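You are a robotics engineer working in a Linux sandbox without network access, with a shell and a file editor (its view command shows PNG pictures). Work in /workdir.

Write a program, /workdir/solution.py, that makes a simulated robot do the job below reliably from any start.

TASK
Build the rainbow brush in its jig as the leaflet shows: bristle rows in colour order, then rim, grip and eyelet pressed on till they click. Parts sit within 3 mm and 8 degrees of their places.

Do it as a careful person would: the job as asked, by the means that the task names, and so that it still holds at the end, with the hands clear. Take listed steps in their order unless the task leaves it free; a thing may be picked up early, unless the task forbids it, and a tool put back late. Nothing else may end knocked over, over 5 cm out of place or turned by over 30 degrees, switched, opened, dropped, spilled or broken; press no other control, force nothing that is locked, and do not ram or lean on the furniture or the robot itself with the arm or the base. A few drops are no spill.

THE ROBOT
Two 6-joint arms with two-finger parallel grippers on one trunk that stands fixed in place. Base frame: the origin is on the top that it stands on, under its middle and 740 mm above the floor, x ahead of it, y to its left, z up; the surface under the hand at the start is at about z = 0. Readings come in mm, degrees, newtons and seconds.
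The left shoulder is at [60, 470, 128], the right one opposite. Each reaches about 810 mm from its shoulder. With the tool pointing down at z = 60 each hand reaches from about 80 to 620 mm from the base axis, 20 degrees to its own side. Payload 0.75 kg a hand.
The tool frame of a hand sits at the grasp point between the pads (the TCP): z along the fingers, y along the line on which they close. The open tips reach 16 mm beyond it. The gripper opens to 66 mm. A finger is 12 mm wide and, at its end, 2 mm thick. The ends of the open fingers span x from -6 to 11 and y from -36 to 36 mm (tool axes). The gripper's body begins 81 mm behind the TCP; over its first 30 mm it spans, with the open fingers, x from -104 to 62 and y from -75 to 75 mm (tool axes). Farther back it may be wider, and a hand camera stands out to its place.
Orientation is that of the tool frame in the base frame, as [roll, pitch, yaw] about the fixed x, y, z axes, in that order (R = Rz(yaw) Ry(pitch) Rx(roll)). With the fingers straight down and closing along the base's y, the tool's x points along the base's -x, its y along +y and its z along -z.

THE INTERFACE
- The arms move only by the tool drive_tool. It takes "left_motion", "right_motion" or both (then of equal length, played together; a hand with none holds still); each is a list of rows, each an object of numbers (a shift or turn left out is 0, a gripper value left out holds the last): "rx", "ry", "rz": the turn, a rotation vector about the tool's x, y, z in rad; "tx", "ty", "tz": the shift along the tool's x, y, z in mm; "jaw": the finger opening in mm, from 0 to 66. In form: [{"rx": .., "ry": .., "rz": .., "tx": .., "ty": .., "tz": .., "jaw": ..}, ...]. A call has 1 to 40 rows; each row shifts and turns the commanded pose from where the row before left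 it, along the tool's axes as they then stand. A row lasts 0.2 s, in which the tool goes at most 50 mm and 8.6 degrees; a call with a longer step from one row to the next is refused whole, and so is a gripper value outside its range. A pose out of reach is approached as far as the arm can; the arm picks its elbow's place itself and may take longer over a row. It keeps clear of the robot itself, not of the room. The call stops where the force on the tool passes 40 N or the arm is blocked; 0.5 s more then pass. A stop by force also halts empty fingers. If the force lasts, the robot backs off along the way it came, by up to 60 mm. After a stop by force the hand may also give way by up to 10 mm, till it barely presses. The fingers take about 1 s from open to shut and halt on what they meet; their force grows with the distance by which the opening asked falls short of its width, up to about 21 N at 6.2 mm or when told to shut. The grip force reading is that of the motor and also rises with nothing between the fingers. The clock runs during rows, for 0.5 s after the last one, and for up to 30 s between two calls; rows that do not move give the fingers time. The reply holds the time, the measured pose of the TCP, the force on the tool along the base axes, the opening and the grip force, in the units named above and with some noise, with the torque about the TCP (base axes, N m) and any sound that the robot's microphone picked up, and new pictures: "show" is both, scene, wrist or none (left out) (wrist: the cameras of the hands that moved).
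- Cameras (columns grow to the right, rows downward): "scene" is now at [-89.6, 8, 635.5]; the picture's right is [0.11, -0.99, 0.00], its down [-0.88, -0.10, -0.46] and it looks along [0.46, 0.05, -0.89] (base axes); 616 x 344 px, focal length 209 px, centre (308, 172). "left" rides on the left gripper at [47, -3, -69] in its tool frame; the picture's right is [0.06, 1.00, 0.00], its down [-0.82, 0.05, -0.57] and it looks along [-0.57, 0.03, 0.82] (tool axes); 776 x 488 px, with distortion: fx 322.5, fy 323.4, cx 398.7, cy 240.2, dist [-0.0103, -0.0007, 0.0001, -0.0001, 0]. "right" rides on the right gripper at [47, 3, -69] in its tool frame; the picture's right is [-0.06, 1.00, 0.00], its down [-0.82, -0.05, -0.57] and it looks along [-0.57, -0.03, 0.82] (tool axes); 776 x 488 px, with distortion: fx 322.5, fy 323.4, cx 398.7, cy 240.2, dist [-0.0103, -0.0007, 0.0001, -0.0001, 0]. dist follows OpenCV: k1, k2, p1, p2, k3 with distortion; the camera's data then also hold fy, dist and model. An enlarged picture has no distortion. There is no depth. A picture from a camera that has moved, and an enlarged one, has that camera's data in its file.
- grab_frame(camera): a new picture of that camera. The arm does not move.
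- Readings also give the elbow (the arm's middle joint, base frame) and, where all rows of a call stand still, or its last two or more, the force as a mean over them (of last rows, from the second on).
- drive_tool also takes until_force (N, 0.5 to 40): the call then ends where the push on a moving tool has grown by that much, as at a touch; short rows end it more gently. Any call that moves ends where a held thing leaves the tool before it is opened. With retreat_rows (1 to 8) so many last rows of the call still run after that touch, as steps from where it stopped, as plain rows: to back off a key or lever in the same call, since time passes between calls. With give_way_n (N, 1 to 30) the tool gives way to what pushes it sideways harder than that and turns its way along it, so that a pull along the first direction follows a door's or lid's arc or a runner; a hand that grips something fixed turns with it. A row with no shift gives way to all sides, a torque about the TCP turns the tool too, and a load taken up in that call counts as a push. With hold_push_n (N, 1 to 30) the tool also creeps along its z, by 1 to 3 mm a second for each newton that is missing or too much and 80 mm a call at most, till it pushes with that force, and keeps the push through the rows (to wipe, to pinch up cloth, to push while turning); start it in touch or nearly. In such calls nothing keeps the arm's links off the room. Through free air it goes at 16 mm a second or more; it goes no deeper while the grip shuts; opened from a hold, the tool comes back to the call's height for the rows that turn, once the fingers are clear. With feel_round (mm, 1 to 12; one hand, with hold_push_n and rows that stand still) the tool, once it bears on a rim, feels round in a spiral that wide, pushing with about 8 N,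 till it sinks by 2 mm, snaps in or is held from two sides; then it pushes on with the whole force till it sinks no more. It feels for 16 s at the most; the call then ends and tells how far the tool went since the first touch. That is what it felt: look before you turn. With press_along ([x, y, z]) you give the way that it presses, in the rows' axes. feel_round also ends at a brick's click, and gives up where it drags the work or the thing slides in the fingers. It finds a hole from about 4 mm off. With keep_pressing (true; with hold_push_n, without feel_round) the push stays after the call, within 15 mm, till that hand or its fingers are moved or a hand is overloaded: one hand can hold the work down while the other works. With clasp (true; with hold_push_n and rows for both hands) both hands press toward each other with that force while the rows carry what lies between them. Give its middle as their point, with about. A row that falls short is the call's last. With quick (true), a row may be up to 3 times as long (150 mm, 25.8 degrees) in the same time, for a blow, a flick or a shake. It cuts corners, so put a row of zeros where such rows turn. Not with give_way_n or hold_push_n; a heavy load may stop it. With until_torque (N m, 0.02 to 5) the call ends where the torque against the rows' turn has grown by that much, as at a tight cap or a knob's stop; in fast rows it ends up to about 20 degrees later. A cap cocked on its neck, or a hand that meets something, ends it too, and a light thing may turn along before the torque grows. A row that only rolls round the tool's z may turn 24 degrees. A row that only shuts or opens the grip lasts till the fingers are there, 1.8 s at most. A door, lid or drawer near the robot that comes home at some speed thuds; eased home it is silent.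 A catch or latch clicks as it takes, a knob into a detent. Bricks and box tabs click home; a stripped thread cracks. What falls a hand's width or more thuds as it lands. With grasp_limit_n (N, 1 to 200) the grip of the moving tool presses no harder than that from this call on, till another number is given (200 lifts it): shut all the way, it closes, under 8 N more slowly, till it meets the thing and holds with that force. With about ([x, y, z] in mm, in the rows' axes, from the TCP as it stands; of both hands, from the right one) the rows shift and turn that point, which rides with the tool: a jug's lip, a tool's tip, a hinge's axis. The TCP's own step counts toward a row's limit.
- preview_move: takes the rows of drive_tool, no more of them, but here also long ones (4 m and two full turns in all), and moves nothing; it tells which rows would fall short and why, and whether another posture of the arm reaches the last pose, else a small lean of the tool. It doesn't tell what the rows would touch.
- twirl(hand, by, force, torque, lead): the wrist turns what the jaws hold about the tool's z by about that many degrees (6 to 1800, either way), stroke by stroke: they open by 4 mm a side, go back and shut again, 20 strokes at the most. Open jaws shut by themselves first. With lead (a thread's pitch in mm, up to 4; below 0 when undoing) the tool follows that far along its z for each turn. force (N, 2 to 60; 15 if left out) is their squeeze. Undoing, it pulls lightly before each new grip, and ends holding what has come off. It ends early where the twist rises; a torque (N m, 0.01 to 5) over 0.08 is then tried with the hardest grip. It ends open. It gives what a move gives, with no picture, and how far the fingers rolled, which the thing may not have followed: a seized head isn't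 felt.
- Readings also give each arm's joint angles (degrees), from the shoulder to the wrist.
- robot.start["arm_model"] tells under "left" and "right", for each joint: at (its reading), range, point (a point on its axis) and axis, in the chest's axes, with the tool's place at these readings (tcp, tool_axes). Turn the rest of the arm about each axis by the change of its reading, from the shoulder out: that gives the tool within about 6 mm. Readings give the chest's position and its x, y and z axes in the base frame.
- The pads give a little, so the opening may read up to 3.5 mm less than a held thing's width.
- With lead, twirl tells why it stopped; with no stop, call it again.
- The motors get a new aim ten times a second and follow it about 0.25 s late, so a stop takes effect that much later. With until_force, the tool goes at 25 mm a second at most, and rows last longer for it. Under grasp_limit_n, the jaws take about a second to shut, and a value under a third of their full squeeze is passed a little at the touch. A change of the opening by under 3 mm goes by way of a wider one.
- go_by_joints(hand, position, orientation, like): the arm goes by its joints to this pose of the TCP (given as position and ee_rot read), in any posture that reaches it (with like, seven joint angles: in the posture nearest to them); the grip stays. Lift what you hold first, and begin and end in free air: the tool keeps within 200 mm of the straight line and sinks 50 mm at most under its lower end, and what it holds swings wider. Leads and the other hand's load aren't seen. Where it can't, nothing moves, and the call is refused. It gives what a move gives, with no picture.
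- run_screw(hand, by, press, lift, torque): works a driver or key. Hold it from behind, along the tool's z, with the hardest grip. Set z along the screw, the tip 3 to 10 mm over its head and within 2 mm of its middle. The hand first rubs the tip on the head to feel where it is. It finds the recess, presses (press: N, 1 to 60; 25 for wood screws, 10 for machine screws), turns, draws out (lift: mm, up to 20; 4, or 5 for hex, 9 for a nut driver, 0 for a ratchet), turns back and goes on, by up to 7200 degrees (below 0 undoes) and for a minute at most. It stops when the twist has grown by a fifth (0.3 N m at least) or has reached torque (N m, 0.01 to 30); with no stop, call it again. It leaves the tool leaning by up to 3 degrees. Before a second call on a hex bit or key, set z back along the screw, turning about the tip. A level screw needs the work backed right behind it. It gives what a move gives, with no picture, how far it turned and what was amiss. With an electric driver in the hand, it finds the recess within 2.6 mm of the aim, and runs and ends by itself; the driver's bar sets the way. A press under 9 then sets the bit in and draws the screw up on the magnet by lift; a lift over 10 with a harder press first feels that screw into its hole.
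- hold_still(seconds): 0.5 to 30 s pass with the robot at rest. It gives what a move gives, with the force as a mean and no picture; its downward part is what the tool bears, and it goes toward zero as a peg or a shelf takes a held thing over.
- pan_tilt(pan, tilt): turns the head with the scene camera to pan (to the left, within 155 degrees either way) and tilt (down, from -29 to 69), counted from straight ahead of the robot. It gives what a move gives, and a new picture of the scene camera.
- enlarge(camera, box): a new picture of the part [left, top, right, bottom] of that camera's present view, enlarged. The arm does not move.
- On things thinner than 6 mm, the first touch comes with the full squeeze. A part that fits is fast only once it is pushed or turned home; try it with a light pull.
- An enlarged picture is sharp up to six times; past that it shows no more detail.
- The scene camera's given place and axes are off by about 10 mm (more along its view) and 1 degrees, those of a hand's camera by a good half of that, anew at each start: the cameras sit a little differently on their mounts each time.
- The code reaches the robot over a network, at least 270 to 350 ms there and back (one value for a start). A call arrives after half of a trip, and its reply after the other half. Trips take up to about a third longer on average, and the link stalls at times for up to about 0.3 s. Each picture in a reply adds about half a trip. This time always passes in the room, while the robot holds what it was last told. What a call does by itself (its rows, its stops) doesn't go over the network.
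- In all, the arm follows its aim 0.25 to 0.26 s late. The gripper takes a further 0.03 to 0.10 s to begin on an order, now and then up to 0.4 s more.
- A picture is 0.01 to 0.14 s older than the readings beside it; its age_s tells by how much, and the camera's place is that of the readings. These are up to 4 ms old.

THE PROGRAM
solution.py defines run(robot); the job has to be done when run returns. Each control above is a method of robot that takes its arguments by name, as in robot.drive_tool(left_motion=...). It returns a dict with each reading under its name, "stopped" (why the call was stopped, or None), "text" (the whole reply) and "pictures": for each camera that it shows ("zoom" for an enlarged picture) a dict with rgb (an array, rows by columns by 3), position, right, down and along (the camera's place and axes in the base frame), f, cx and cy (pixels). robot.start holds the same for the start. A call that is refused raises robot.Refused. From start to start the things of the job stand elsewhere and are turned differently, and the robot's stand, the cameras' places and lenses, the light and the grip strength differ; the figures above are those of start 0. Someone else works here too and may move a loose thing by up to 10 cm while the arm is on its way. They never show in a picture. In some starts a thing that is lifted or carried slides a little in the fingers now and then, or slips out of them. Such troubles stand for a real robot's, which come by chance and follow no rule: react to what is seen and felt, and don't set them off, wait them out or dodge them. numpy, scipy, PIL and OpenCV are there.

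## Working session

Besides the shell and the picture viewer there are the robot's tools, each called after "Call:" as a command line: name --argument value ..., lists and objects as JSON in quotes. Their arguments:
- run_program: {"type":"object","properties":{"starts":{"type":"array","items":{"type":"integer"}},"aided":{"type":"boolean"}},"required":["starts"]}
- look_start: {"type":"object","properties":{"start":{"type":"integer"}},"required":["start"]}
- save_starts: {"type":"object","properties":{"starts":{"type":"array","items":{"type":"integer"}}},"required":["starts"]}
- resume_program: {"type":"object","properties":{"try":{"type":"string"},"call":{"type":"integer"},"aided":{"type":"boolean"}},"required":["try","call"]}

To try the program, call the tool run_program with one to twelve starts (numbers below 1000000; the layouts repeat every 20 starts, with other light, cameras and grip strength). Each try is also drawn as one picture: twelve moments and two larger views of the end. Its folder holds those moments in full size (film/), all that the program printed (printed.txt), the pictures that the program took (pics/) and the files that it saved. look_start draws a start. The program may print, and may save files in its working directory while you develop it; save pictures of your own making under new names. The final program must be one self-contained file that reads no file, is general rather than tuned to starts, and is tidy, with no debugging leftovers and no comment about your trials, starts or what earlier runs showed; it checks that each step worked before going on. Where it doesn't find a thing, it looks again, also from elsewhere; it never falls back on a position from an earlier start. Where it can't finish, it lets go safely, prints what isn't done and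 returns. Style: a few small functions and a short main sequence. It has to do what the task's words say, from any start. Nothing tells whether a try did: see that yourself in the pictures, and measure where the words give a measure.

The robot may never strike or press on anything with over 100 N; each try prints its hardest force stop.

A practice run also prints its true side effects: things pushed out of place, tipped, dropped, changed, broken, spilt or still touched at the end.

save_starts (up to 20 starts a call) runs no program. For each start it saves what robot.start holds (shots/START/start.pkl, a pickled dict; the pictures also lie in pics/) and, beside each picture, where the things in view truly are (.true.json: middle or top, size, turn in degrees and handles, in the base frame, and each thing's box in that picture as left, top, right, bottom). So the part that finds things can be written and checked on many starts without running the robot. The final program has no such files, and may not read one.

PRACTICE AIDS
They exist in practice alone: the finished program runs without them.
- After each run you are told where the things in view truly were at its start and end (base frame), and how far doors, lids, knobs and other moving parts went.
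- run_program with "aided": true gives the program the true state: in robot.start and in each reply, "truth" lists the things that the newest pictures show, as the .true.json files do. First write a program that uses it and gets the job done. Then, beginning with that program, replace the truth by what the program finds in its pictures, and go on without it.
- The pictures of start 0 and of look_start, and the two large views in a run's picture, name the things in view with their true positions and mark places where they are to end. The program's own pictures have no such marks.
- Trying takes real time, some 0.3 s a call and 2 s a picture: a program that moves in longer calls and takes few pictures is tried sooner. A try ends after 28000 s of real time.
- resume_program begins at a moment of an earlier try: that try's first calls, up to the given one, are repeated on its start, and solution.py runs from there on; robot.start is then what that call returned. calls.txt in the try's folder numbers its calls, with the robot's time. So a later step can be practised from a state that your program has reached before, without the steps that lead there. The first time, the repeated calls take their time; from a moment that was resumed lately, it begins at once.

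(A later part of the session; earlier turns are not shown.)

```bash
cd /workdir; cat src/f_bench.py
```

```text
# ------------------------------------------------------------------ measuring an arm against the jig

def solve_arm(arm, sights, mount, mount_spread):
    """Finds the joint offsets, the camera's mount and the jig's place that agree best with all sights of the jig."""
    def model(x):
        return mount @ pose(x[6:9], x[9:12]), arm.jig @ flat(*x[12:])

    def misses(x):
        camera, jig = model(x)
        out = [x / np.r_[1, 1, 1, 3, 3, 3, [mount_spread] * 3, 0.5, 0.5, 0.5, 20, 20, 3]]
        for q, T in sights:
            E, centre = inv(jig) @ forward(arm.side, q + x[:6]) @ camera @ T, apply(inv(T), (0, 0, 150))
            out += [(apply(E, centre) - centre) / 0.6, turn_of(E) / 0.25]
        return np.concatenate(out)

    x = least_squares(misses, np.zeros(15), loss="soft_l1").x
    arm.offsets, (arm.mount, arm.jig) = x[:6], model(x)
    arm.residual = abs(misses(x)[15:]).max()  # DEBUG


def jig_viewpoints(arm, used):
    """Poses from which the arm sees the jig, those most unlike the used ones first."""
    poses = [arm.facing(apply(arm.jig, (x, 0, 22)), yaw, distance, lean) for x in (-70, -10, 54)
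             for yaw in range(90, 271, 20) for distance in (160, 190) for lean in (-25, 0, 12)]
    poses = [T for T in poses if T[2, 3] > 70 and arm.reaches(T) and arm.room(T) > 45]
    if not poses:
        return []
    angles = np.array([joints(arm.side, T) for T in poses + used]) * (2, 1, 1, 2, 2, 0.4)
    new, old = angles[:len(poses)], angles[len(poses):]
    rank = -norm(new[:, None] - old, axis=2).min(1) if used else norm(new - new.mean(0), axis=1)
    return [poses[k] for k in np.argsort(rank)]


def calibrate(arm):
    views, sights, used, gains = [], [], [], []
    while len(sights) < 5:
        if len(views) == 12:
            raise Trouble("the %s camera does not find the jig" % arm.side)
        poses = jig_viewpoints(arm, used)
        used.append(poses[arm.go(poses, 100, jaw=66)])
        views.append(arm.look())
        T, share = fit_jig(views[-1], inv(views[-1].camera) @ arm.jig, 60 if len(sights) > 2 else 150, (20, 20, 20, 5, 5, 5))
        if share > 0.65:
            sights.append((joints(arm.side, views[-1].reading), T))
            gains.append(white_balance(views[-1], T))
            solve_arm(arm, sights, arm.read_mount, 5)
    views[0].grey, views[0].hidden[:] = np.max([view.grey for view in views], 0), 0
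    fingers, share = fit_fingers(views[0], inv(arm.read_mount), arm.value("opening"))
    solve_arm(arm, sights, inv(fingers) if share > 0.6 else arm.mount, 0.2)
    arm.balance, arm.measured = np.median(gains, 0), True
    print("cal", arm.side, len(views), "res %.1f" % arm.residual, arm.offsets)  # DEBUG


# ------------------------------------------------------------------ the table

class Bench:
    """The two arms, and what the head's camera has told about the table."""

    def __init__(self, robot):
        self.robot, self.arms = robot, [Arm(robot, side) for side in SHOULDERS]
        self.eye, self.balance = None, 1        # the head's camera: its corrected pose and its white balance
        self.jig = self.leaflet = None
        self.clutter = True                     # the cells of MAP that are not known to be bare
        self.leads = {}                         # for each loose part, the points where it may be, with their scores
        self.visited = []                       # the points where the present part has been looked for
        self.fitted = []

    def park(self, but=None):
        for arm in self.arms:
            if arm is not but:
                arm.park()

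    def call(self, arm):
        """Gets an arm ready for work and the other one out of its way."""
        self.park(but=arm)
        self.scan()
        if not arm.measured:
            calibrate(arm)
            for other in self.arms:
                other.jig = other.jig if other.measured else arm.jig
        arm.swing(arm.where())

    def loose(self):
        return [part for part in PARTS if part not in self.fitted]

    def visits(self, point, radius=15):
        return sum(norm((point - other)[:2]) < radius for other in self.visited)

    def tick_off(self, part):
        """Notes a part as fitted. What was seen where it stood was no other part."""
        self.fitted.append(part)
        self.leads = {other: [lead for lead in found if not self.visits(lead[0])] for other, found in self.leads.items()}
        self.visited = []
        for arm in self.arms:
            arm.heard, arm.missed = "", []

    def frame_for(self, arm):
        """Leads from the head's idea of the table to that of an arm."""
        return level(arm.jig) @ inv(self.jig)

    def distance(self, arm, point):
        return norm((apply(self.frame_for(arm), point) - SHOULDERS[arm.side])[:2])

    def overview(self):
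        """A sharp picture of all that the head sees, put together from nine enlarged ones."""
        tiles = [self.robot.enlarge(camera="scene", box=[u, v, u + 206, v + 115])["pictures"]["zoom"]
                 for v in (0, 114, 228) for u in (0, 205, 410)]
        first = tiles[0]
        rgb = np.zeros(np.multiply(first["rgb"].shape, (3, 3, 1)), np.uint8)
        for tile in tiles:
            k = first["f"] / tile["f"]
            place = np.array([[k, 0, first["cx"] - k * tile["cx"]], [0, k, first["cy"] - k * tile["cy"]]])
            cv2.warpAffine(np.array(tile["rgb"], np.uint8), place, rgb.shape[1::-1], rgb, borderMode=cv2.BORDER_TRANSPARENT)
        return dict(first, rgb=rgb)

    def set_up(self):
        """Finds the jig, the leaflet and the parts."""
        self.park()
        for pan, tilt in ((0, 64), (20, 60), (-20, 60), (0, 52)):
            frame = View(self.robot.pan_tilt(pan=pan, tilt=tilt)["pictures"]["scene"])
            picture = self.overview()
            view = View(picture)
            rough = inv(view.camera) @ find_pale(frame, jig_plan, range(-180, 0, 5))
            T, share = best(fit_jig(view, rough @ flat(0, 0, turn), 24, (20, 20, 20, 1, 1, 3)) for turn in (0, 180))
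            if share > 0.6:
                break
        else:
            raise Trouble("the brush is not seen in its jig")
        self.jig = flat(*on_plane(view, inv(view.camera), view.project(T[:3, 3]), 0)[:2], yaw_of(view.camera @ T))
        self.balance = white_balance(view, T)
        self.eye = frame.camera = self.jig @ inv(T)
        self.leaflet = find_pale(frame, leaflet_plan, range(-130, -50, 2))
        for arm in self.arms:
            arm.jig, arm.leaflet = self.jig, inv(self.jig) @ self.leaflet
        self.survey(picture)

    def scan(self):
        """Notes where the table is bare. What the arms hide stays as it was last seen."""
        view = View(self.robot.grab_frame(camera="scene")["pictures"]["scene"])
        view.camera = self.eye
        for arm in self.arms:
            view.hide(inv(self.eye), arm.solids(), 1)
        self.clutter = np.where(from_above(view, view.hidden), self.clutter, clutter(view))

    def prepare(self, view, frame):
        """Readies a picture for the search for loose parts."""
        mark_tape(view)
        mark_glare(view, frame @ self.jig)
        view.hide(inv(view.camera) @ frame @ self.leaflet, [LEAFLET_BLOCK], 8)
        return view

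    def view_for(self, part, view, frame):
        """The picture less the fitted parts that are of much the same colour as this one."""
        return view.without([(frame @ self.jig @ other.home, other.solids) for other in self.fitted if abs(other.hue - part.hue) < 20], 3)

    def survey(self, picture=None):
        """Finds out anew where the loose parts may be."""
        self.park()
        view = View(picture or self.overview(), self.balance)
        view.camera = self.eye
        self.prepare(view, np.eye(4))
        for part in sorted(self.loose(), key=lambda part: -part.size.max()):
            fits = sightings(self.view_for(part, view, np.eye(4)), part)
            self.leads[part] = [(T[:3, 3] * (1, 1, 0), score) for T, score in fits]
            if fits and fits[0][1] > 0.3 and part is not ROWS[2]:
                view.hide(inv(view.camera) @ fits[0][0], part.solids, 2)
        print("survey", ncall(), {p.name[:5]: (self.leads[p][0][0][:2].round().tolist(), len(self.leads[p])) if self.leads[p] else None for p in PARTS if p not in self.fitted})  # DEBUG

    def is_bare(self, points):
        """Whether the table is bare under those of the points that are low enough to meet a part."""
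        low = points[points[:, 2] < 36]
        return not pixel(self.clutter, (low[:, :2] - MAP[:2, 2]) / MAP[0, 0]).any()

    def ease(self, arm, T):
        """How well an arm gets to a pose that is given as the head sees the table."""
        fit = self.distance(arm, T[:3, 3]) < FAR and self.is_bare(apply(T, HAND_BODY))
        return arm.ease(self.frame_for(arm) @ T) if fit else 0


def sightings(view, part):
    """Poses at which the part may stand, each with its score; the likeliest first."""
    fits = []
    for misfit, point in patches(view, part)[:10]:
        T, share = fit_standing(view, part, point, 14)
        fits.append((T if share > 0.3 else pose(point), share - 0.2 * misfit))
    return sorted(fits, key=lambda fit: -fit[1])
```

```bash
cd /workdir; cat src/g_work.py
```

```text
# ------------------------------------------------------------------ finding and taking a part

RIGHTING = -38, -33     # the leans of the hand with which a lying part is taken so as to stand it up


def leads(part, bench):
    """Points where a part may be: the last known one, then those of a new survey, then what the hand cameras see."""
    def ranked(found):
        return [point for point, _ in sorted(found, key=lambda f: 0.25 * bench.visits(f[0]) - f[1])]

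    yield from ranked(bench.leads.pop(part, []))[:1]
    bench.survey()
    yield from ranked(bench.leads.pop(part))[:3]
    for x, y in ((500, 330), (250, 330), (250, 100), (500, 100), (30, 160), (-60, 330)):
        for arm in bench.arms:
            bench.call(arm)
            frame = bench.frame_for(arm)
            for view in islice(arm.views_of(np.array([x, y * np.sign(SHOULDERS[arm.side][1]), 0]), 280, 222), 1):
                fits = sightings(bench.view_for(part, bench.prepare(view, frame), frame), part)
                found = [(apply(inv(frame), T[:3, 3]), score) for T, score in fits]
                yield from ranked(f for f in found if f[1] > 0.2 + 0.25 * bench.visits(f[0]))[:2]


def arms_for(part, point, bench):
    """The arms that may get to a point; one that can also fit the part comes first."""
    arms = sorted((arm for arm in bench.arms if bench.distance(arm, point) < FAR + 50), key=lambda arm: bench.distance(arm, point))
    return sorted(arms, key=lambda arm: bench.distance(arm, point) > FAR or not fitting_ways(arm, part))


def find(arm, part, point, bench):
    """Looks for a part at a point, from up to two sides. Gives its shape, upright or lying, and its pose; or None."""
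    frame = bench.frame_for(arm)
    point = apply(frame, point)
    for view in islice(arm.views_of(point, 190, max(100, 0.85 * part.size.max() + 50)), 2):
        view, fits = bench.view_for(part, bench.prepare(view, frame), frame), []
        dump(view, part, point, arm)  # DEBUG
        for fit, doubt in ((fit_standing, 0), (fit_askew, 0.12)):
            for shape in [part] + part.lying:
                if not fits or best(fits)[1] < 0.75:
                    place, share = fit(view, shape, point)
                    fits.append(((shape, place), share - doubt - 0.12 * (shape is not part and part is EYELET)))
        print("  find", ncall(), ['%d %.2f' % (s.topple, sh) for (s, p), sh in fits], tv(best(fits)[0][1]), "tilt %.0f" % tilt_of(best(fits)[0][1]), tr(part.name))  # DEBUG
        if best(fits)[1] > 0.45:
            return best(fits)[0]
    return None


def see_standing(arm, shape, guess):
    """The pose of a part that stands close under the hand."""
    view, fits = arm.look(), [(guess, 0)]
    mark_tape(view)
    mark_glare(view, arm.jig)
    guesses = [inv(view.camera) @ guess @ flat(0, 0, yaw) for yaw in sorted(range(-16, 17, 4), key=abs)]
    if tilt_of(guess) < 0.5:
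        T, share = shape.fit(view, guesses, 60, (5, 5, 3, 0.5, 2 if shape.topple else 0.5, 5))
        fits.append((level(view.camera @ T), share))
    if best(fits)[1] < 0.7:
        T, share = shape.fit(view, [T @ pose(turn=tilt) for tilt in TILTS for T in guesses[:3]], 60, (5,) * 6)
        fits.append((view.camera @ T, share - 0.12 * (len(fits) > 1)))
    if best(fits)[1] < 0.55:
        raise Trouble("the %s is not where it was" % shape.name)
    return best(fits)[0]


def pick(arm, shape, place, grasp, width):
    """Takes a part from above it."""
    for _ in range(4):
        place = see_standing(arm, shape, place)
        off = apply(inv(place), arm.where()[:3, 3]) - grasp[:3, 3]
        if norm(off[:2]) < 2.5 and off[2] < 24 and norm(turn_of(inv(place @ grasp) @ arm.where())) < 3:
            break
        arm.move(place @ raised(grasp, 18))
    arm.grip(width + 14)
    arm.sink_to(place @ grasp)
    held = inv(arm.where()) @ place
    arm.grip(0)
    print("  shut", ncall(), "width %.1f" % width, arm.value("opening"), tv(held @ grasp))  # DEBUG
    if not -5 < arm.value("opening") - width < 3:
        raise Trouble("the fingers have missed the " + shape.name)
    arm.part, arm.held = shape, pose((0, -(held @ grasp)[1, 3], 0)) @ held


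def take(arm, bench, shape, place, lean, hold):
    """Takes a part in a given way. Tells whether the arm could get there."""
    grasp = shape.grasp(lean, hold)
    places = sorted((place @ flat(0, 0, turn) for turn in shape.turns), key=lambda T: abs(joints(arm.side, T @ grasp)[5]))
    places = [T for T in places if bench.is_bare(apply(inv(bench.frame_for(arm)) @ T @ grasp, HAND_BODY))]
    chosen = arm.try_going([T @ raised(grasp, 24) for T in places], below=28)
    if chosen is not None:
        arm.missed.append((lean, hold))
        pick(arm, shape, places[chosen], grasp, hold[3])
        arm.missed = []
    return chosen is not None


def fouling(arm, T, width):
    """How deep the open fingers would reach into the jig or the brush at a pose, in steps of 4 mm."""
    x, y, z = apply(inv(level(arm.jig)) @ T, np.vstack(finger_solids(width + 14, 10))).T
    return max(0, np.max(jig_height(x, y) - z)) // 4


def moving_ways(shape):
    """The ways to take a part that is only to be moved. One that lies is best taken from its top, so as to stand it up."""
    righting = [(lean, shape.holds[0]) for lean in RIGHTING if shape.topple]
    return righting + [(lean, hold) for lean in (0, 12, -12, 24, -24, 34, -34) for hold in shape.holds]


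# ------------------------------------------------------------------ carrying a part

def see_held(arm, view, shape):
    """Measures how the part sits in the fingers, where it may have slid. Tells whether it is seen there."""
    T, share = shape.fit(view, [inv(arm.mount) @ arm.held], 16, (3, 3, 3, 3, 3, 3))
    if share < 0.65:
        guesses = [inv(arm.mount) @ pose((0, 0, dz), (0, turn, 0)) @ arm.held for turn in range(-40, 41, 10) for dz in (-3, 1, 6)]
        T, share = best([(T, share), shape.fit(view, guesses, 50, (5, 5, 5, 4, 8, 4))])
    if share > 0.5:
        sideways = (arm.mount @ T - arm.held)[1, 3]     # the fingers allow little of that: more is a miscounted bristle
        arm.held = pose((0, -sideways * (abs(sideways) > 3), 0)) @ arm.mount @ T
    return share > 0.5


def carry(arm, places):
    """Carries the held part above the brush's height to the first of the poses that it can get to, and tells which."""
    x, _, z = apply(arm.held, np.vstack(arm.part.solids)).T
    height = 56 + max(0, np.max(z + 0.3 * abs(x)))
    return arm.try_going([T @ inv(arm.held) for T in places], height, 10)


def let_go(arm):
    arm.move(arm.where())
    arm.grip(arm.value("opening") + 14)
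    arm.part = arm.held = None
    arm.rise(30)


def stances(arm):
    """Poses in which the held part may be put down at the origin, with the shape that it then rests in; upright first."""
    shape = arm.part
    turns = [((0, rest.topple + short - shape.topple, 0), rest) for rest in [shape.upright] + shape.upright.lying
             for short in range(0, 30 if shape.endwise else 15, 5)
             if rest.topple + short <= shape.topple and (rest.endwise == shape.endwise or not rest.topple)]
    for turn, rest in turns + [(turn_of(DOWN @ arm.held), shape)]:
        T = pose((0, 0, -apply(pose(turn=turn), np.vstack(shape.solids))[:, 2].min()), turn)
        if apply(T @ inv(arm.held), HAND_BODY)[:, 2].min() > 15:
            yield T, rest


def bare_places(arm, bench, stance, rest):
    """Places on the table that suit this arm for putting its part down, and an arm for taking it further."""
    lands = level(stance @ arm.part.rest @ inv(rest.rest))
    takers = [(other, lands @ rest.grasp(lean, rest.holds[0])) for other in bench.arms
              for lean in ({RIGHTING[0]} if rest.topple else {lean for _, lean in fitting_ways(other, rest)})]
    sizes = 2 * abs(apply(stance, np.vstack(arm.part.solids))).max(0)
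    x, y = (np.linspace(-size / 2 - 8, size / 2 + 8, int(size / 15) + 3) for size in sizes[:2])
    footprint, hand = np.array(np.meshgrid(x, y, 0)).reshape(3, -1).T, stance @ inv(arm.held)
    here, found = apply(inv(bench.frame_for(arm)), arm.where()[:3, 3]), []
    for spot in np.mgrid[-20:520:20, -520:521:20, :1].reshape(3, -1).T:
        if 170 < bench.distance(arm, spot) < FAR and norm(spot) > 80 and bench.is_bare(spot[None]):
            way = norm(spot - here) + 1.5 * norm(spot - bench.jig[:3, 3]) + 300 * bench.visits(spot, 40)
            for T in (flat(*spot[:2], yaw) for yaw in range(0, 360, 30)):
                if bench.is_bare(apply(T, footprint)) and (ease := bench.ease(arm, T @ hand)):
                    both = min(ease, max([bench.ease(other, T @ grasp) for other, grasp in takers], default=0))
                    found.append((T, way - 400 * np.sqrt(both) - 600 * (both > 0) - 20 * ease))
    return [T for T, _ in sorted(found, key=lambda f: f[1])[:30]]


def set_down(arm, bench):
    """Puts the held part on a bare spot, upright if the arm can."""
    shape, frame = arm.part, bench.frame_for(arm)
    for stance, rest in stances(arm):
        places = bare_places(arm, bench, stance, rest)
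        chosen = carry(arm, [raised(frame @ T @ stance, 10) for T in places])
        if chosen is not None:
            see_held(arm, arm.look(), shape)
            arm.move(raised(frame @ places[chosen] @ stance, -1) @ inv(arm.held), 4)
            let_go(arm)
            bench.leads[shape.upright] = [(places[chosen][:3, 3], 1)]
            print("  set down", ncall(), tv(places[chosen]), tv(stance @ shape.rest)[4], tr(shape.name))  # DEBUG
            return
    raise Trouble("there is no place to put the %s down" % shape.name)


# ------------------------------------------------------------------ fitting a part

def entering(part, home, offset, tilt=1):
    """The pose of a part whose leading point lies at this offset from the mouth of its seat."""
    return home @ pose(part.lead + (0, 0, part.depth) + offset, part.tilt * tilt) @ pose(-part.lead)


def fitting_ways(arm, part):
    """The (home, lean) pairs with which this arm can fit the part, best first."""
    ways = []
    for lean in part.leans:
        for turn in (0,) if part in ROWS else part.turns:
            home, grasp = part.home @ flat(0, 0, turn), part.grasp(lean, part.holds[0])
            poses = [arm.jig @ home @ grasp] + [entering(part, arm.jig @ home, (0, 0, dz)) @ grasp for dz in (0, 28)]
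            if all(arm.reaches(T) for T in poses):
                ways.append((abs(joints(arm.side, poses[0])[5]) // 60, len(ways), home, lean))
    return [way[2:] for way in sorted(ways)]


def see_jig(arm, view, fitted):
    """Where the jig is; where the arm has last seen it, if the picture shows too little of it."""
    view = view.without([(arm.jig @ part.home, part.solids[part in ROWS:]) for part in fitted], 5)
    fits, below = [(arm.jig, 0.45)], apply(inv(arm.jig), arm.where()[:3, 3]) * (1, 1, 0) + (0, 0, 22)
    for dx, reach in ((0, 0), (0, 30), (-3.5, 0), (3.5, 0)):
        if best(fits)[1] < 0.75:
            T, share = fit_jig(view, inv(view.camera) @ arm.jig @ pose((dx, 0, 0)), reach, (3, 3, 3, 2, 2, 2))
            fits.append((view.camera @ T, share - 0.025 * norm(apply(view.camera @ T - arm.jig, below))))
    return best(fits)[0]


def clicked(arm):
    return max(arm.heard.rfind("snap"), arm.heard.rfind("click")) > arm.heard.rfind("pop")


def press(arm, T, forces):
    """Presses down at a pose, harder and harder, till there is a click."""
    for force in forces:
        if not clicked(arm):
            arm.follow([T], [np.array([0, 0, -force])])
            print("  press", force, tv(inv(T) @ arm.where())[:3], arm.value("force"), arm.heard)  # DEBUG


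def in_seat(part, off):
    """Whether a part that is so far off its home sits in its seat. One that has yet to click may stand proud and aslant."""
    aside, height, tilt = (3 + part.size[0] / 60, 5 + part.depth, 20) if part.span else (5, 5, 10)
    return norm(off[:2, 3]) < aside and abs(off[2, 3]) < height and tilt_of(off) < tilt


class Fitting:
    """The way of the held part into its seat."""

    def __init__(self, arm, home, fitted):
        self.arm, self.part, self.home, self.fitted = arm, arm.part, home, fitted

    def hand(self, offset, dz, tilt=1):
        return entering(self.part, self.arm.jig @ self.home, offset + np.array([0, 0, dz]), tilt) @ inv(self.arm.held)

    def off(self):
        return inv(self.arm.jig @ self.home) @ self.arm.where() @ self.arm.held

    def lead(self):
        """Where the leading point is, from the mouth of the seat."""
        return apply(self.off(), self.part.lead) - self.part.lead - (0, 0, self.part.depth)

    def look(self, shape):
        view = self.arm.look()
        if not see_held(self.arm, view, shape):
            raise Trouble("the %s is not in the fingers as it should be" % shape.name)
        view.hide(inv(self.arm.mount) @ self.arm.held, shape.solids)
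        self.arm.jig = see_jig(self.arm, view, self.fitted)

    def line_up(self, slack):
        self.look(self.part)
        if inv(self.arm.held)[2, 3] < min(self.part.depth - 2, self.part.height - 3.5):
            raise Trouble("the %s sits too deep in the fingers" % self.part.name)
        for dz in (6, 4, 4, 4):
            self.arm.move(self.hand(slack, dz), 6)
            self.look(self.part)
            print("  hover", ncall(), self.lead() - slack, "held", tv(DOWN @ self.arm.held))  # DEBUG
            if norm((self.lead() - slack)[:2]) < 1.5:
                break

    def tilt_in(self, slack):
        """Sets the leading edge into the seat, pushes it to the wall, and levels the part on the way down.

        Tells how deep that edge has been."""
        arm, push, steps = self.arm, -1.8 * (self.arm.jig @ self.home)[:3, :3] @ np.sign(slack), np.linspace(0, 1, 5)[1:]
        arm.move(self.hand(slack, -1.5), 3)
        if self.lead()[2] > -0.7:
            print("  shallow", self.lead())  # DEBUG
            arm.move(self.hand(slack, -1.5), 3, trim=arm.lag)
        print("  dip", self.lead(), arm.value("force"), tr(self.part.name))  # DEBUG
        arm.follow([self.hand(slack / 2, -2.5), self.hand(0, -3), self.hand(0, -4)], [push / 1.8, push, push])
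        print("  push", self.lead(), arm.value("force"), tr(self.part.name))  # DEBUG
        depth = -self.lead()[2]
        arm.follow([self.hand(0, -4 - (self.part.depth - 3) * s, 1 - s) for s in steps], [push * (1 - s * s) for s in steps])
        print("  level", self.lead(), arm.value("force"), arm.heard, tr(self.part.name, "brush body"))  # DEBUG
        return max(depth, -self.lead()[2])

    def attempt(self, slack):
        """Tells whether the part has gone into its seat."""
        arm, part = self.arm, self.part
        self.line_up(slack)
        if self.tilt_in(slack) > 1 and part.span:
            press(arm, self.hand(0, -part.depth, 0), (4, 8) if part is EYELET else (5, 10, 15))
        if clicked(arm):
            return True
        self.look(part.seated())
        print("  seen", self.lead(), tv(self.off()), tr(part.name))  # DEBUG
        return in_seat(part, self.off()) and self.off()[2, 3] < 0.72 * part.depth

    def do(self):
        if carry(self.arm, [entering(self.part, self.arm.jig @ self.home, self.part.slack + (0, 0, 26))]) is None:
            raise Trouble("there is no free path to the seat of the " + self.part.name)
        for scale in (1, 1.6, 0.4, 1):
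            if self.attempt(scale * self.part.slack):
                return let_go(self.arm)
            print("  MISS", self.part.name, ncall())  # DEBUG
            self.arm.move(self.arm.where())
            self.arm.rise(14 - self.lead()[2], step=5)
        raise Trouble("the %s does not go into its seat" % self.part.name)


def seen_seated(view, jig, part):
    """Whether the picture shows a part in its seat."""
    shape, home = part.seated(), inv(view.camera) @ jig @ part.home
    T, share = shape.fit(view, [home], 16, (2, 2, 2, 2, 2, 2))
    colour = likeness(view, part)[view.mask(T, shape.solids) > view.hidden]
    print("  home?", ncall(), "%.2f %.2f" % (share, colour.sum() / max(1, len(colour))), tv(inv(home) @ T), tr(part.name, "brush body"))  # DEBUG
    return share > 0.5 and in_seat(part, inv(home) @ T) and (part is EYELET or colour.mean() > 0.2)


def press_on_top(arm, part, home):
    """Presses a part that sits in its seat home with the fingertips."""
    tops = [arm.jig @ home @ pose((0, 0, part.size[2]), (0, lean, 0)) @ DOWN for lean in (0, 8, 16, 24)]
    top = tops[arm.go([raised(T, 12) for T in tops], 0, 12, jaw=part.span)]
    arm.sink_to(raised(top, 2))
    press(arm, top, (5, 10, 15, 20, 25))
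    arm.move(arm.where())
    arm.rise(26)


def finish(arm, part, home, fitted):
    """Tells whether a part that has just been let go is home. One that has yet to click is pressed on."""
    if clicked(arm):
        return True
    arm.grip(66)
    view = arm.look()
    seated = seen_seated(view, see_jig(arm, view, fitted + [part]), part)
    if seated and part.span:
        print("  PRESS ON TOP", part.name, ncall())  # DEBUG
        press_on_top(arm, part, home)
        return clicked(arm)
    return seated


def check_rows(bench):
    """Looks along the slots to see which rows are in them. Of one that the rim covers, nothing new is known."""
    arm = next(arm for arm in bench.arms[::-1] if arm.measured)
    bench.call(arm)
    arm.go([arm.facing(apply(arm.jig, (HEAD, 0, 30)), yaw_of(arm.jig) + side * turn, 150, lean)
            for turn in (90, 105, 75, 125, 55) for lean in (0, -12, 12) for side in (-1, 1)], jaw=66)
    view = arm.look()
    view.hidden |= grown((likeness(view, RIM) > 0.5).astype(np.uint8), 3)
    jig = see_jig(arm, view, bench.fitted)
    covered = [row for row in bench.fitted if view.hidden[view.mask(inv(view.camera) @ jig @ row.home, row.solids) > 0].mean() > 0.25]
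    before = len(bench.fitted)  # DEBUG
    bench.fitted = [row for row in ROWS if row in covered or seen_seated(view, jig, row)]
    if len(bench.fitted) != before: print("  TROUBLE rows out", [p.name for p in bench.loose()])  # DEBUG


# ------------------------------------------------------------------ the job

def fetch(part, bench):
    """Finds a part and takes it. Gives the arm, and the home for the part as it is held, if that arm can fit it so."""
    for point in leads(part, bench):
        bench.visited.append(point)
        for arm in arms_for(part, point, bench):
            bench.call(arm)
            found = find(arm, part, point, bench)
            if found is None:
                continue
            shape, place = found
            ways = [(lean, part.holds[0], home) for home, lean in fitting_ways(arm, part)[:6] if shape is part]
            ways += [(lean, hold, None) for lean, hold in moving_ways(shape)]
            ways.sort(key=lambda way: arm.missed.count(way[:2]) + fouling(arm, place @ shape.grasp(*way[:2]), way[1][3]))
            for lean, hold, home in ways:
                if home is None or arm.can_be_at(arm.jig @ home @ part.grasp(lean, hold)):
                    if take(arm, bench, shape, place, lean, hold):
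                        return arm, home
    raise Trouble("the %s is not found where an arm can take it" % part.name)


def advance(part, bench):
    """Fits a part, or else moves it to where it can be taken better."""
    arm, home = fetch(part, bench)
    if home is None:
        return set_down(arm, bench)
    Fitting(arm, home, bench.fitted).do()
    if not finish(arm, part, home, bench.fitted):
        bench.leads[part] = [(apply(bench.jig @ part.home, (0, 0, part.depth / 2)), 1)]
        raise Trouble("the %s is not home" % part.name)
    bench.tick_off(part)


def make_safe(bench):
    """Gets the hands free and into the clear."""
    for arm in bench.arms:
        if arm.part:
            arm.send([{}] * 3)
        if arm.part and arm.value("opening") > 3 and not clicked(arm):
            arm.rise(15)
            set_down(arm, bench)
        elif arm.part or arm.stopped or arm.where()[2, 3] < 45:
            let_go(arm)


def build(bench):
    """Fits the parts in their order. The rows are looked over after any trouble, and before the rim locks them in."""
    goes, unsure = Counter(), False
    while bench.loose():
        part = bench.loose()[0]
        if not goes[part]: print("==", part.name, ncall()); ckpt(part.name.split()[0 if part in ROWS else 1], b=bench)  # DEBUG
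        goes[part] += 1
        if goes[part] > 12:
            raise Trouble("the %s could not be fitted" % part.name)
        if goes[part] == 7 or not any(fitting_ways(arm, part) for arm in bench.arms):
            part.leans += (16, 24)
        try:
            make_safe(bench)
            if any(map(clicked, bench.arms)):
                bench.tick_off(part)
                continue
            if unsure and bench.fitted and RIM not in bench.fitted:
                check_rows(bench)
            part, unsure = bench.loose()[0], False
            advance(part, bench)
            unsure = part in ROWS and bench.loose()[0] is RIM
        except Exception as trouble:
            print("Trying the %s again: %s" % (part.name, trouble))
            print("  TROUBLE", ncall(), tr(part.name)); odd(trouble)  # DEBUG
            unsure = True


def give_up_parts(bench):
    """Lowers what is still held till it touches, and lets it go."""
    for arm in bench.arms:
        if arm.part:
            arm.send([{"tz": 5}] * int(np.clip(arm.where()[2, 3] / 5, 1, 40)), until_force=8)
            let_go(arm)


def attempt(bench, *steps):
    """Takes the steps one after the other, up to the first that fails."""
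    try:
        for step in steps:
            step(bench)
    except Exception as trouble:
        print("Stopped:", trouble)
        odd(trouble)  # DEBUG


def run(robot):
    bench = Bench(robot)
    attempt(bench, Bench.set_up, build)
    attempt(bench, make_safe)
    attempt(bench, give_up_parts, Bench.park)
    missing = [part.name for part in bench.loose()]
    print("Not fitted: " + ", ".join(missing) if missing else "The brush is built.")
    say("fitted", len(bench.fitted), "calls", ncall())  # DEBUG
```

```bash
cd /workdir; cat dev/calls.py; cat det.sh; python3 dev/calls.py runs/046_start168 550 578 | cut -c1-260
```

```text
import pickle,numpy as np,sys
L=pickle.load(open(sys.argv[1]+'/log.pkl','rb')); base=int(sys.argv[4]) if len(sys.argv)>4 else 0
for k in range(int(sys.argv[2]),min(int(sys.argv[3])+1,len(L)+base)):
    n,a,r=L[k-base]
    side='right' if 'right_motion' in a or a.get('hand')=='right' else 'left'
    rows=a.get(side+'_motion') or []
    t=[l for l in r['text'].split('\n') if not l.startswith(('left_','right_','time_s','chest','head','right joints','left joints'))]
    if n=='enlarge': print(k,n); continue
    print(k,n,side,len(rows),{x:y for x,y in a.items() if 'motion' not in x and x not in('like','hand')}, np.round([sum(q.get(c,0) for q in rows) for c in('tx','ty','tz')],1),[q['jaw'] for q in rows if 'jaw' in q], *( [r[side+'_position'],r[side+'_joint angles'],r[side+'_force']] if side+'_position' in r else []),' | '.join(t)[:400])
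#!/bin/bash
# det.sh dir from to : detail lines between two call numbers
awk -v a=$2 -v b=$3 '{ if (match($0,/^ #[0-9]+/)) n=substr($0,3,RLENGTH-2)+0; if (n>=a && n<=b) print }' runs/$1/detail.txt | grep -v CKPT | cut -c1-${4:-150} | sed 's/  */ /g'
550 preview_move right 1 {} [-10.5   3.5  64.7] [] every row is in reach
551 preview_move right 37 {} [-9.2 -9.5 53.9] [] every row is in reach
552 drive_tool right 34 {} [ -5.2 -12.7  37.8] [] [318.0, -82.3, 71.1] [57.6, 18.1, 0.0, 97.5, -3.6, 51.3, -164.3] [1.4, 0.0, 2.3] 
553 enlarge
554 drive_tool right 9 {} [23.8  3.8  4.3] [] [332.9, -69.7, 63.7] [54.7, 39.0, 0.0, 63.5, 2.4, 90.1, -169.6] [-4.4, -6.6, -0.1] 
555 enlarge
556 drive_tool right 9 {} [-0.1  2.4 20.1] [] [341.1, -58.7, 48.5] [53.3, 64.6, 0.0, 21.9, 6.9, 123.0, -166.5] [-10.0, -12.1, -4.7] right hand out of reach, approached as far as the arm can: row 6 (row 6: joint 5 at its end (1 is at the shoulder); short by 4.0
557 drive_tool right 3 {} [0. 0. 0.] [] [341.4, -58.6, 48.6] [53.3, 64.6, 0.0, 21.8, 6.9, 123.0, -166.5] [-8.8, -11.7, -3.8] 
558 drive_tool right 1 {} [0. 0. 0.] [66.0] [341.5, -58.6, 48.6] [53.3, 64.7, 0.0, 21.7, 6.9, 122.9, -166.5] [-9.3, -10.7, -4.9] 
559 drive_tool right 5 {} [-20.2  -0.4 -29.5] [] [339.1, -61.7, 45.6] [53.3, 64.7, 0.0, 22.7, 7.0, 123.3, -166.0] [3.4, 5.0, -3.5] right hand out of reach, approached as far as the arm can: row 2 (row 2: joint 5 at its end (1 is at the shoulder); short by 8.0 
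560 drive_tool right 3 {} [0. 0. 0.] [] [338.8, -62.2, 46.8] [53.3, 64.4, 0.0, 23.1, 7.0, 123.3, -166.0] [3.5, 4.7, -4.3] 
561 drive_tool right 1 {} [0. 0. 0.] [66.0] [338.8, -62.3, 46.9] [53.3, 64.4, 0.0, 23.1, 7.0, 123.3, -166.0] [2.8, 4.7, -4.2] 
562 drive_tool right 5 {} [-21.8  -0.5 -32.4] [] [337.2, -64.6, 54.1] [53.3, 63.0, 0.0, 24.5, 7.0, 123.5, -165.9] [4.0, 6.2, -2.7] right hand out of reach, approached as far as the arm can: row 2 (row 2: joint 5 at its end (1 is at the shoulder); short by 11.0
563 drive_tool right 3 {} [0. 0. 0.] [] [337.2, -64.6, 54.3] [53.3, 63.0, 0.0, 24.6, 7.0, 123.5, -165.9] [4.0, 5.6, -2.9] 
564 drive_tool right 1 {} [0. 0. 0.] [66.0] [337.2, -64.7, 54.5] [53.3, 62.9, 0.0, 24.6, 7.0, 123.5, -165.9] [3.6, 5.4, -3.1] 
565 drive_tool right 5 {} [-15.3  -0.6 -21.3] [] [334.7, -66.2, 60.8] [53.3, 61.6, 0.0, 26.2, 7.4, 123.6, -165.3] [-2.3, -2.3, -4.4] right hand out of reach, approached as far as the arm can: row 2 (row 2: joint 5 at its end (1 is at the shoulder); short by 10
566 drive_tool right 3 {} [0. 0. 0.] [] [334.8, -66.2, 61.2] [53.3, 61.6, 0.0, 26.1, 7.4, 123.6, -165.3] [-2.0, -3.0, -4.7] 
567 drive_tool right 1 {} [0. 0. 0.] [66.0] [334.9, -66.0, 61.5] [53.3, 61.6, 0.0, 26.1, 7.4, 123.6, -165.2] [-2.8, -3.0, -4.6] 
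568 drive_tool right 5 {} [-15.   -0.9 -22. ] [] [334.6, -65.6, 65.8] [53.3, 61.1, 0.0, 26.1, 7.5, 123.7, -165.1] [3.8, 6.0, -3.6] right hand out of reach, approached as far as the arm can: row 2 (row 2: joint 5 at its end (1 is at the shoulder); short by 11.0
569 drive_tool right 3 {} [0. 0. 0.] [] [334.4, -65.7, 66.0] [53.3, 61.0, 0.0, 26.2, 7.5, 123.7, -165.1] [1.2, 1.1, -4.1] 
570 drive_tool right 1 {} [0. 0. 0.] [66.0] [334.4, -65.7, 66.2] [53.3, 61.0, 0.0, 26.2, 7.6, 123.7, -165.0] [1.3, 1.1, -4.7] 
571 drive_tool right 5 {} [-15.2  -1.  -21.4] [] [331.9, -67.0, 72.6] [53.3, 59.7, 0.0, 27.5, 8.1, 123.8, -164.4] [3.5, 5.2, -2.9] right hand out of reach, approached as far as the arm can: row 2 (row 2: joint 5 at its end (1 is at the shoulder); short by 12.0
572 preview_move right 1 {} [-471.5  326.2    2.7] [] right hand would fall short: row 1 (row 1: joint 6 at its end (1 is at the shoulder); short by 529.0 mm and 99.0 degrees; another posture of the arm reaches the last pose)
573 preview_move right 23 {} [ 424.2  291.7 -199.3] [] every row is in reach
574 drive_tool right 40 {} [ 412.8  288.8 -187.2] [] [271.1, -567.3, 320.7] [-22.3, -20.8, 0.0, 93.2, -3.0, 108.4, -8.9] [3.2, -1.3, 2.6] 
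575 drive_tool right 7 {} [ 25.5 -21.5 -16.1] [] [235.7, -578.1, 337.7] [-28.2, -25.9, 0.0, 93.8, -3.8, 110.5, 3.0] [0.9, -0.8, 0.9] 
```

```bash
cd /workdir; grep -n -v -E "^  (hover|dip|push|level|press|shut|seen|home)" runs/046_start174/printed.txt | cut -c1-240 | tail -60
```

```text
1:limit
2:troubles 235 496 532 605 652 698 845 1164 1204 1568
```

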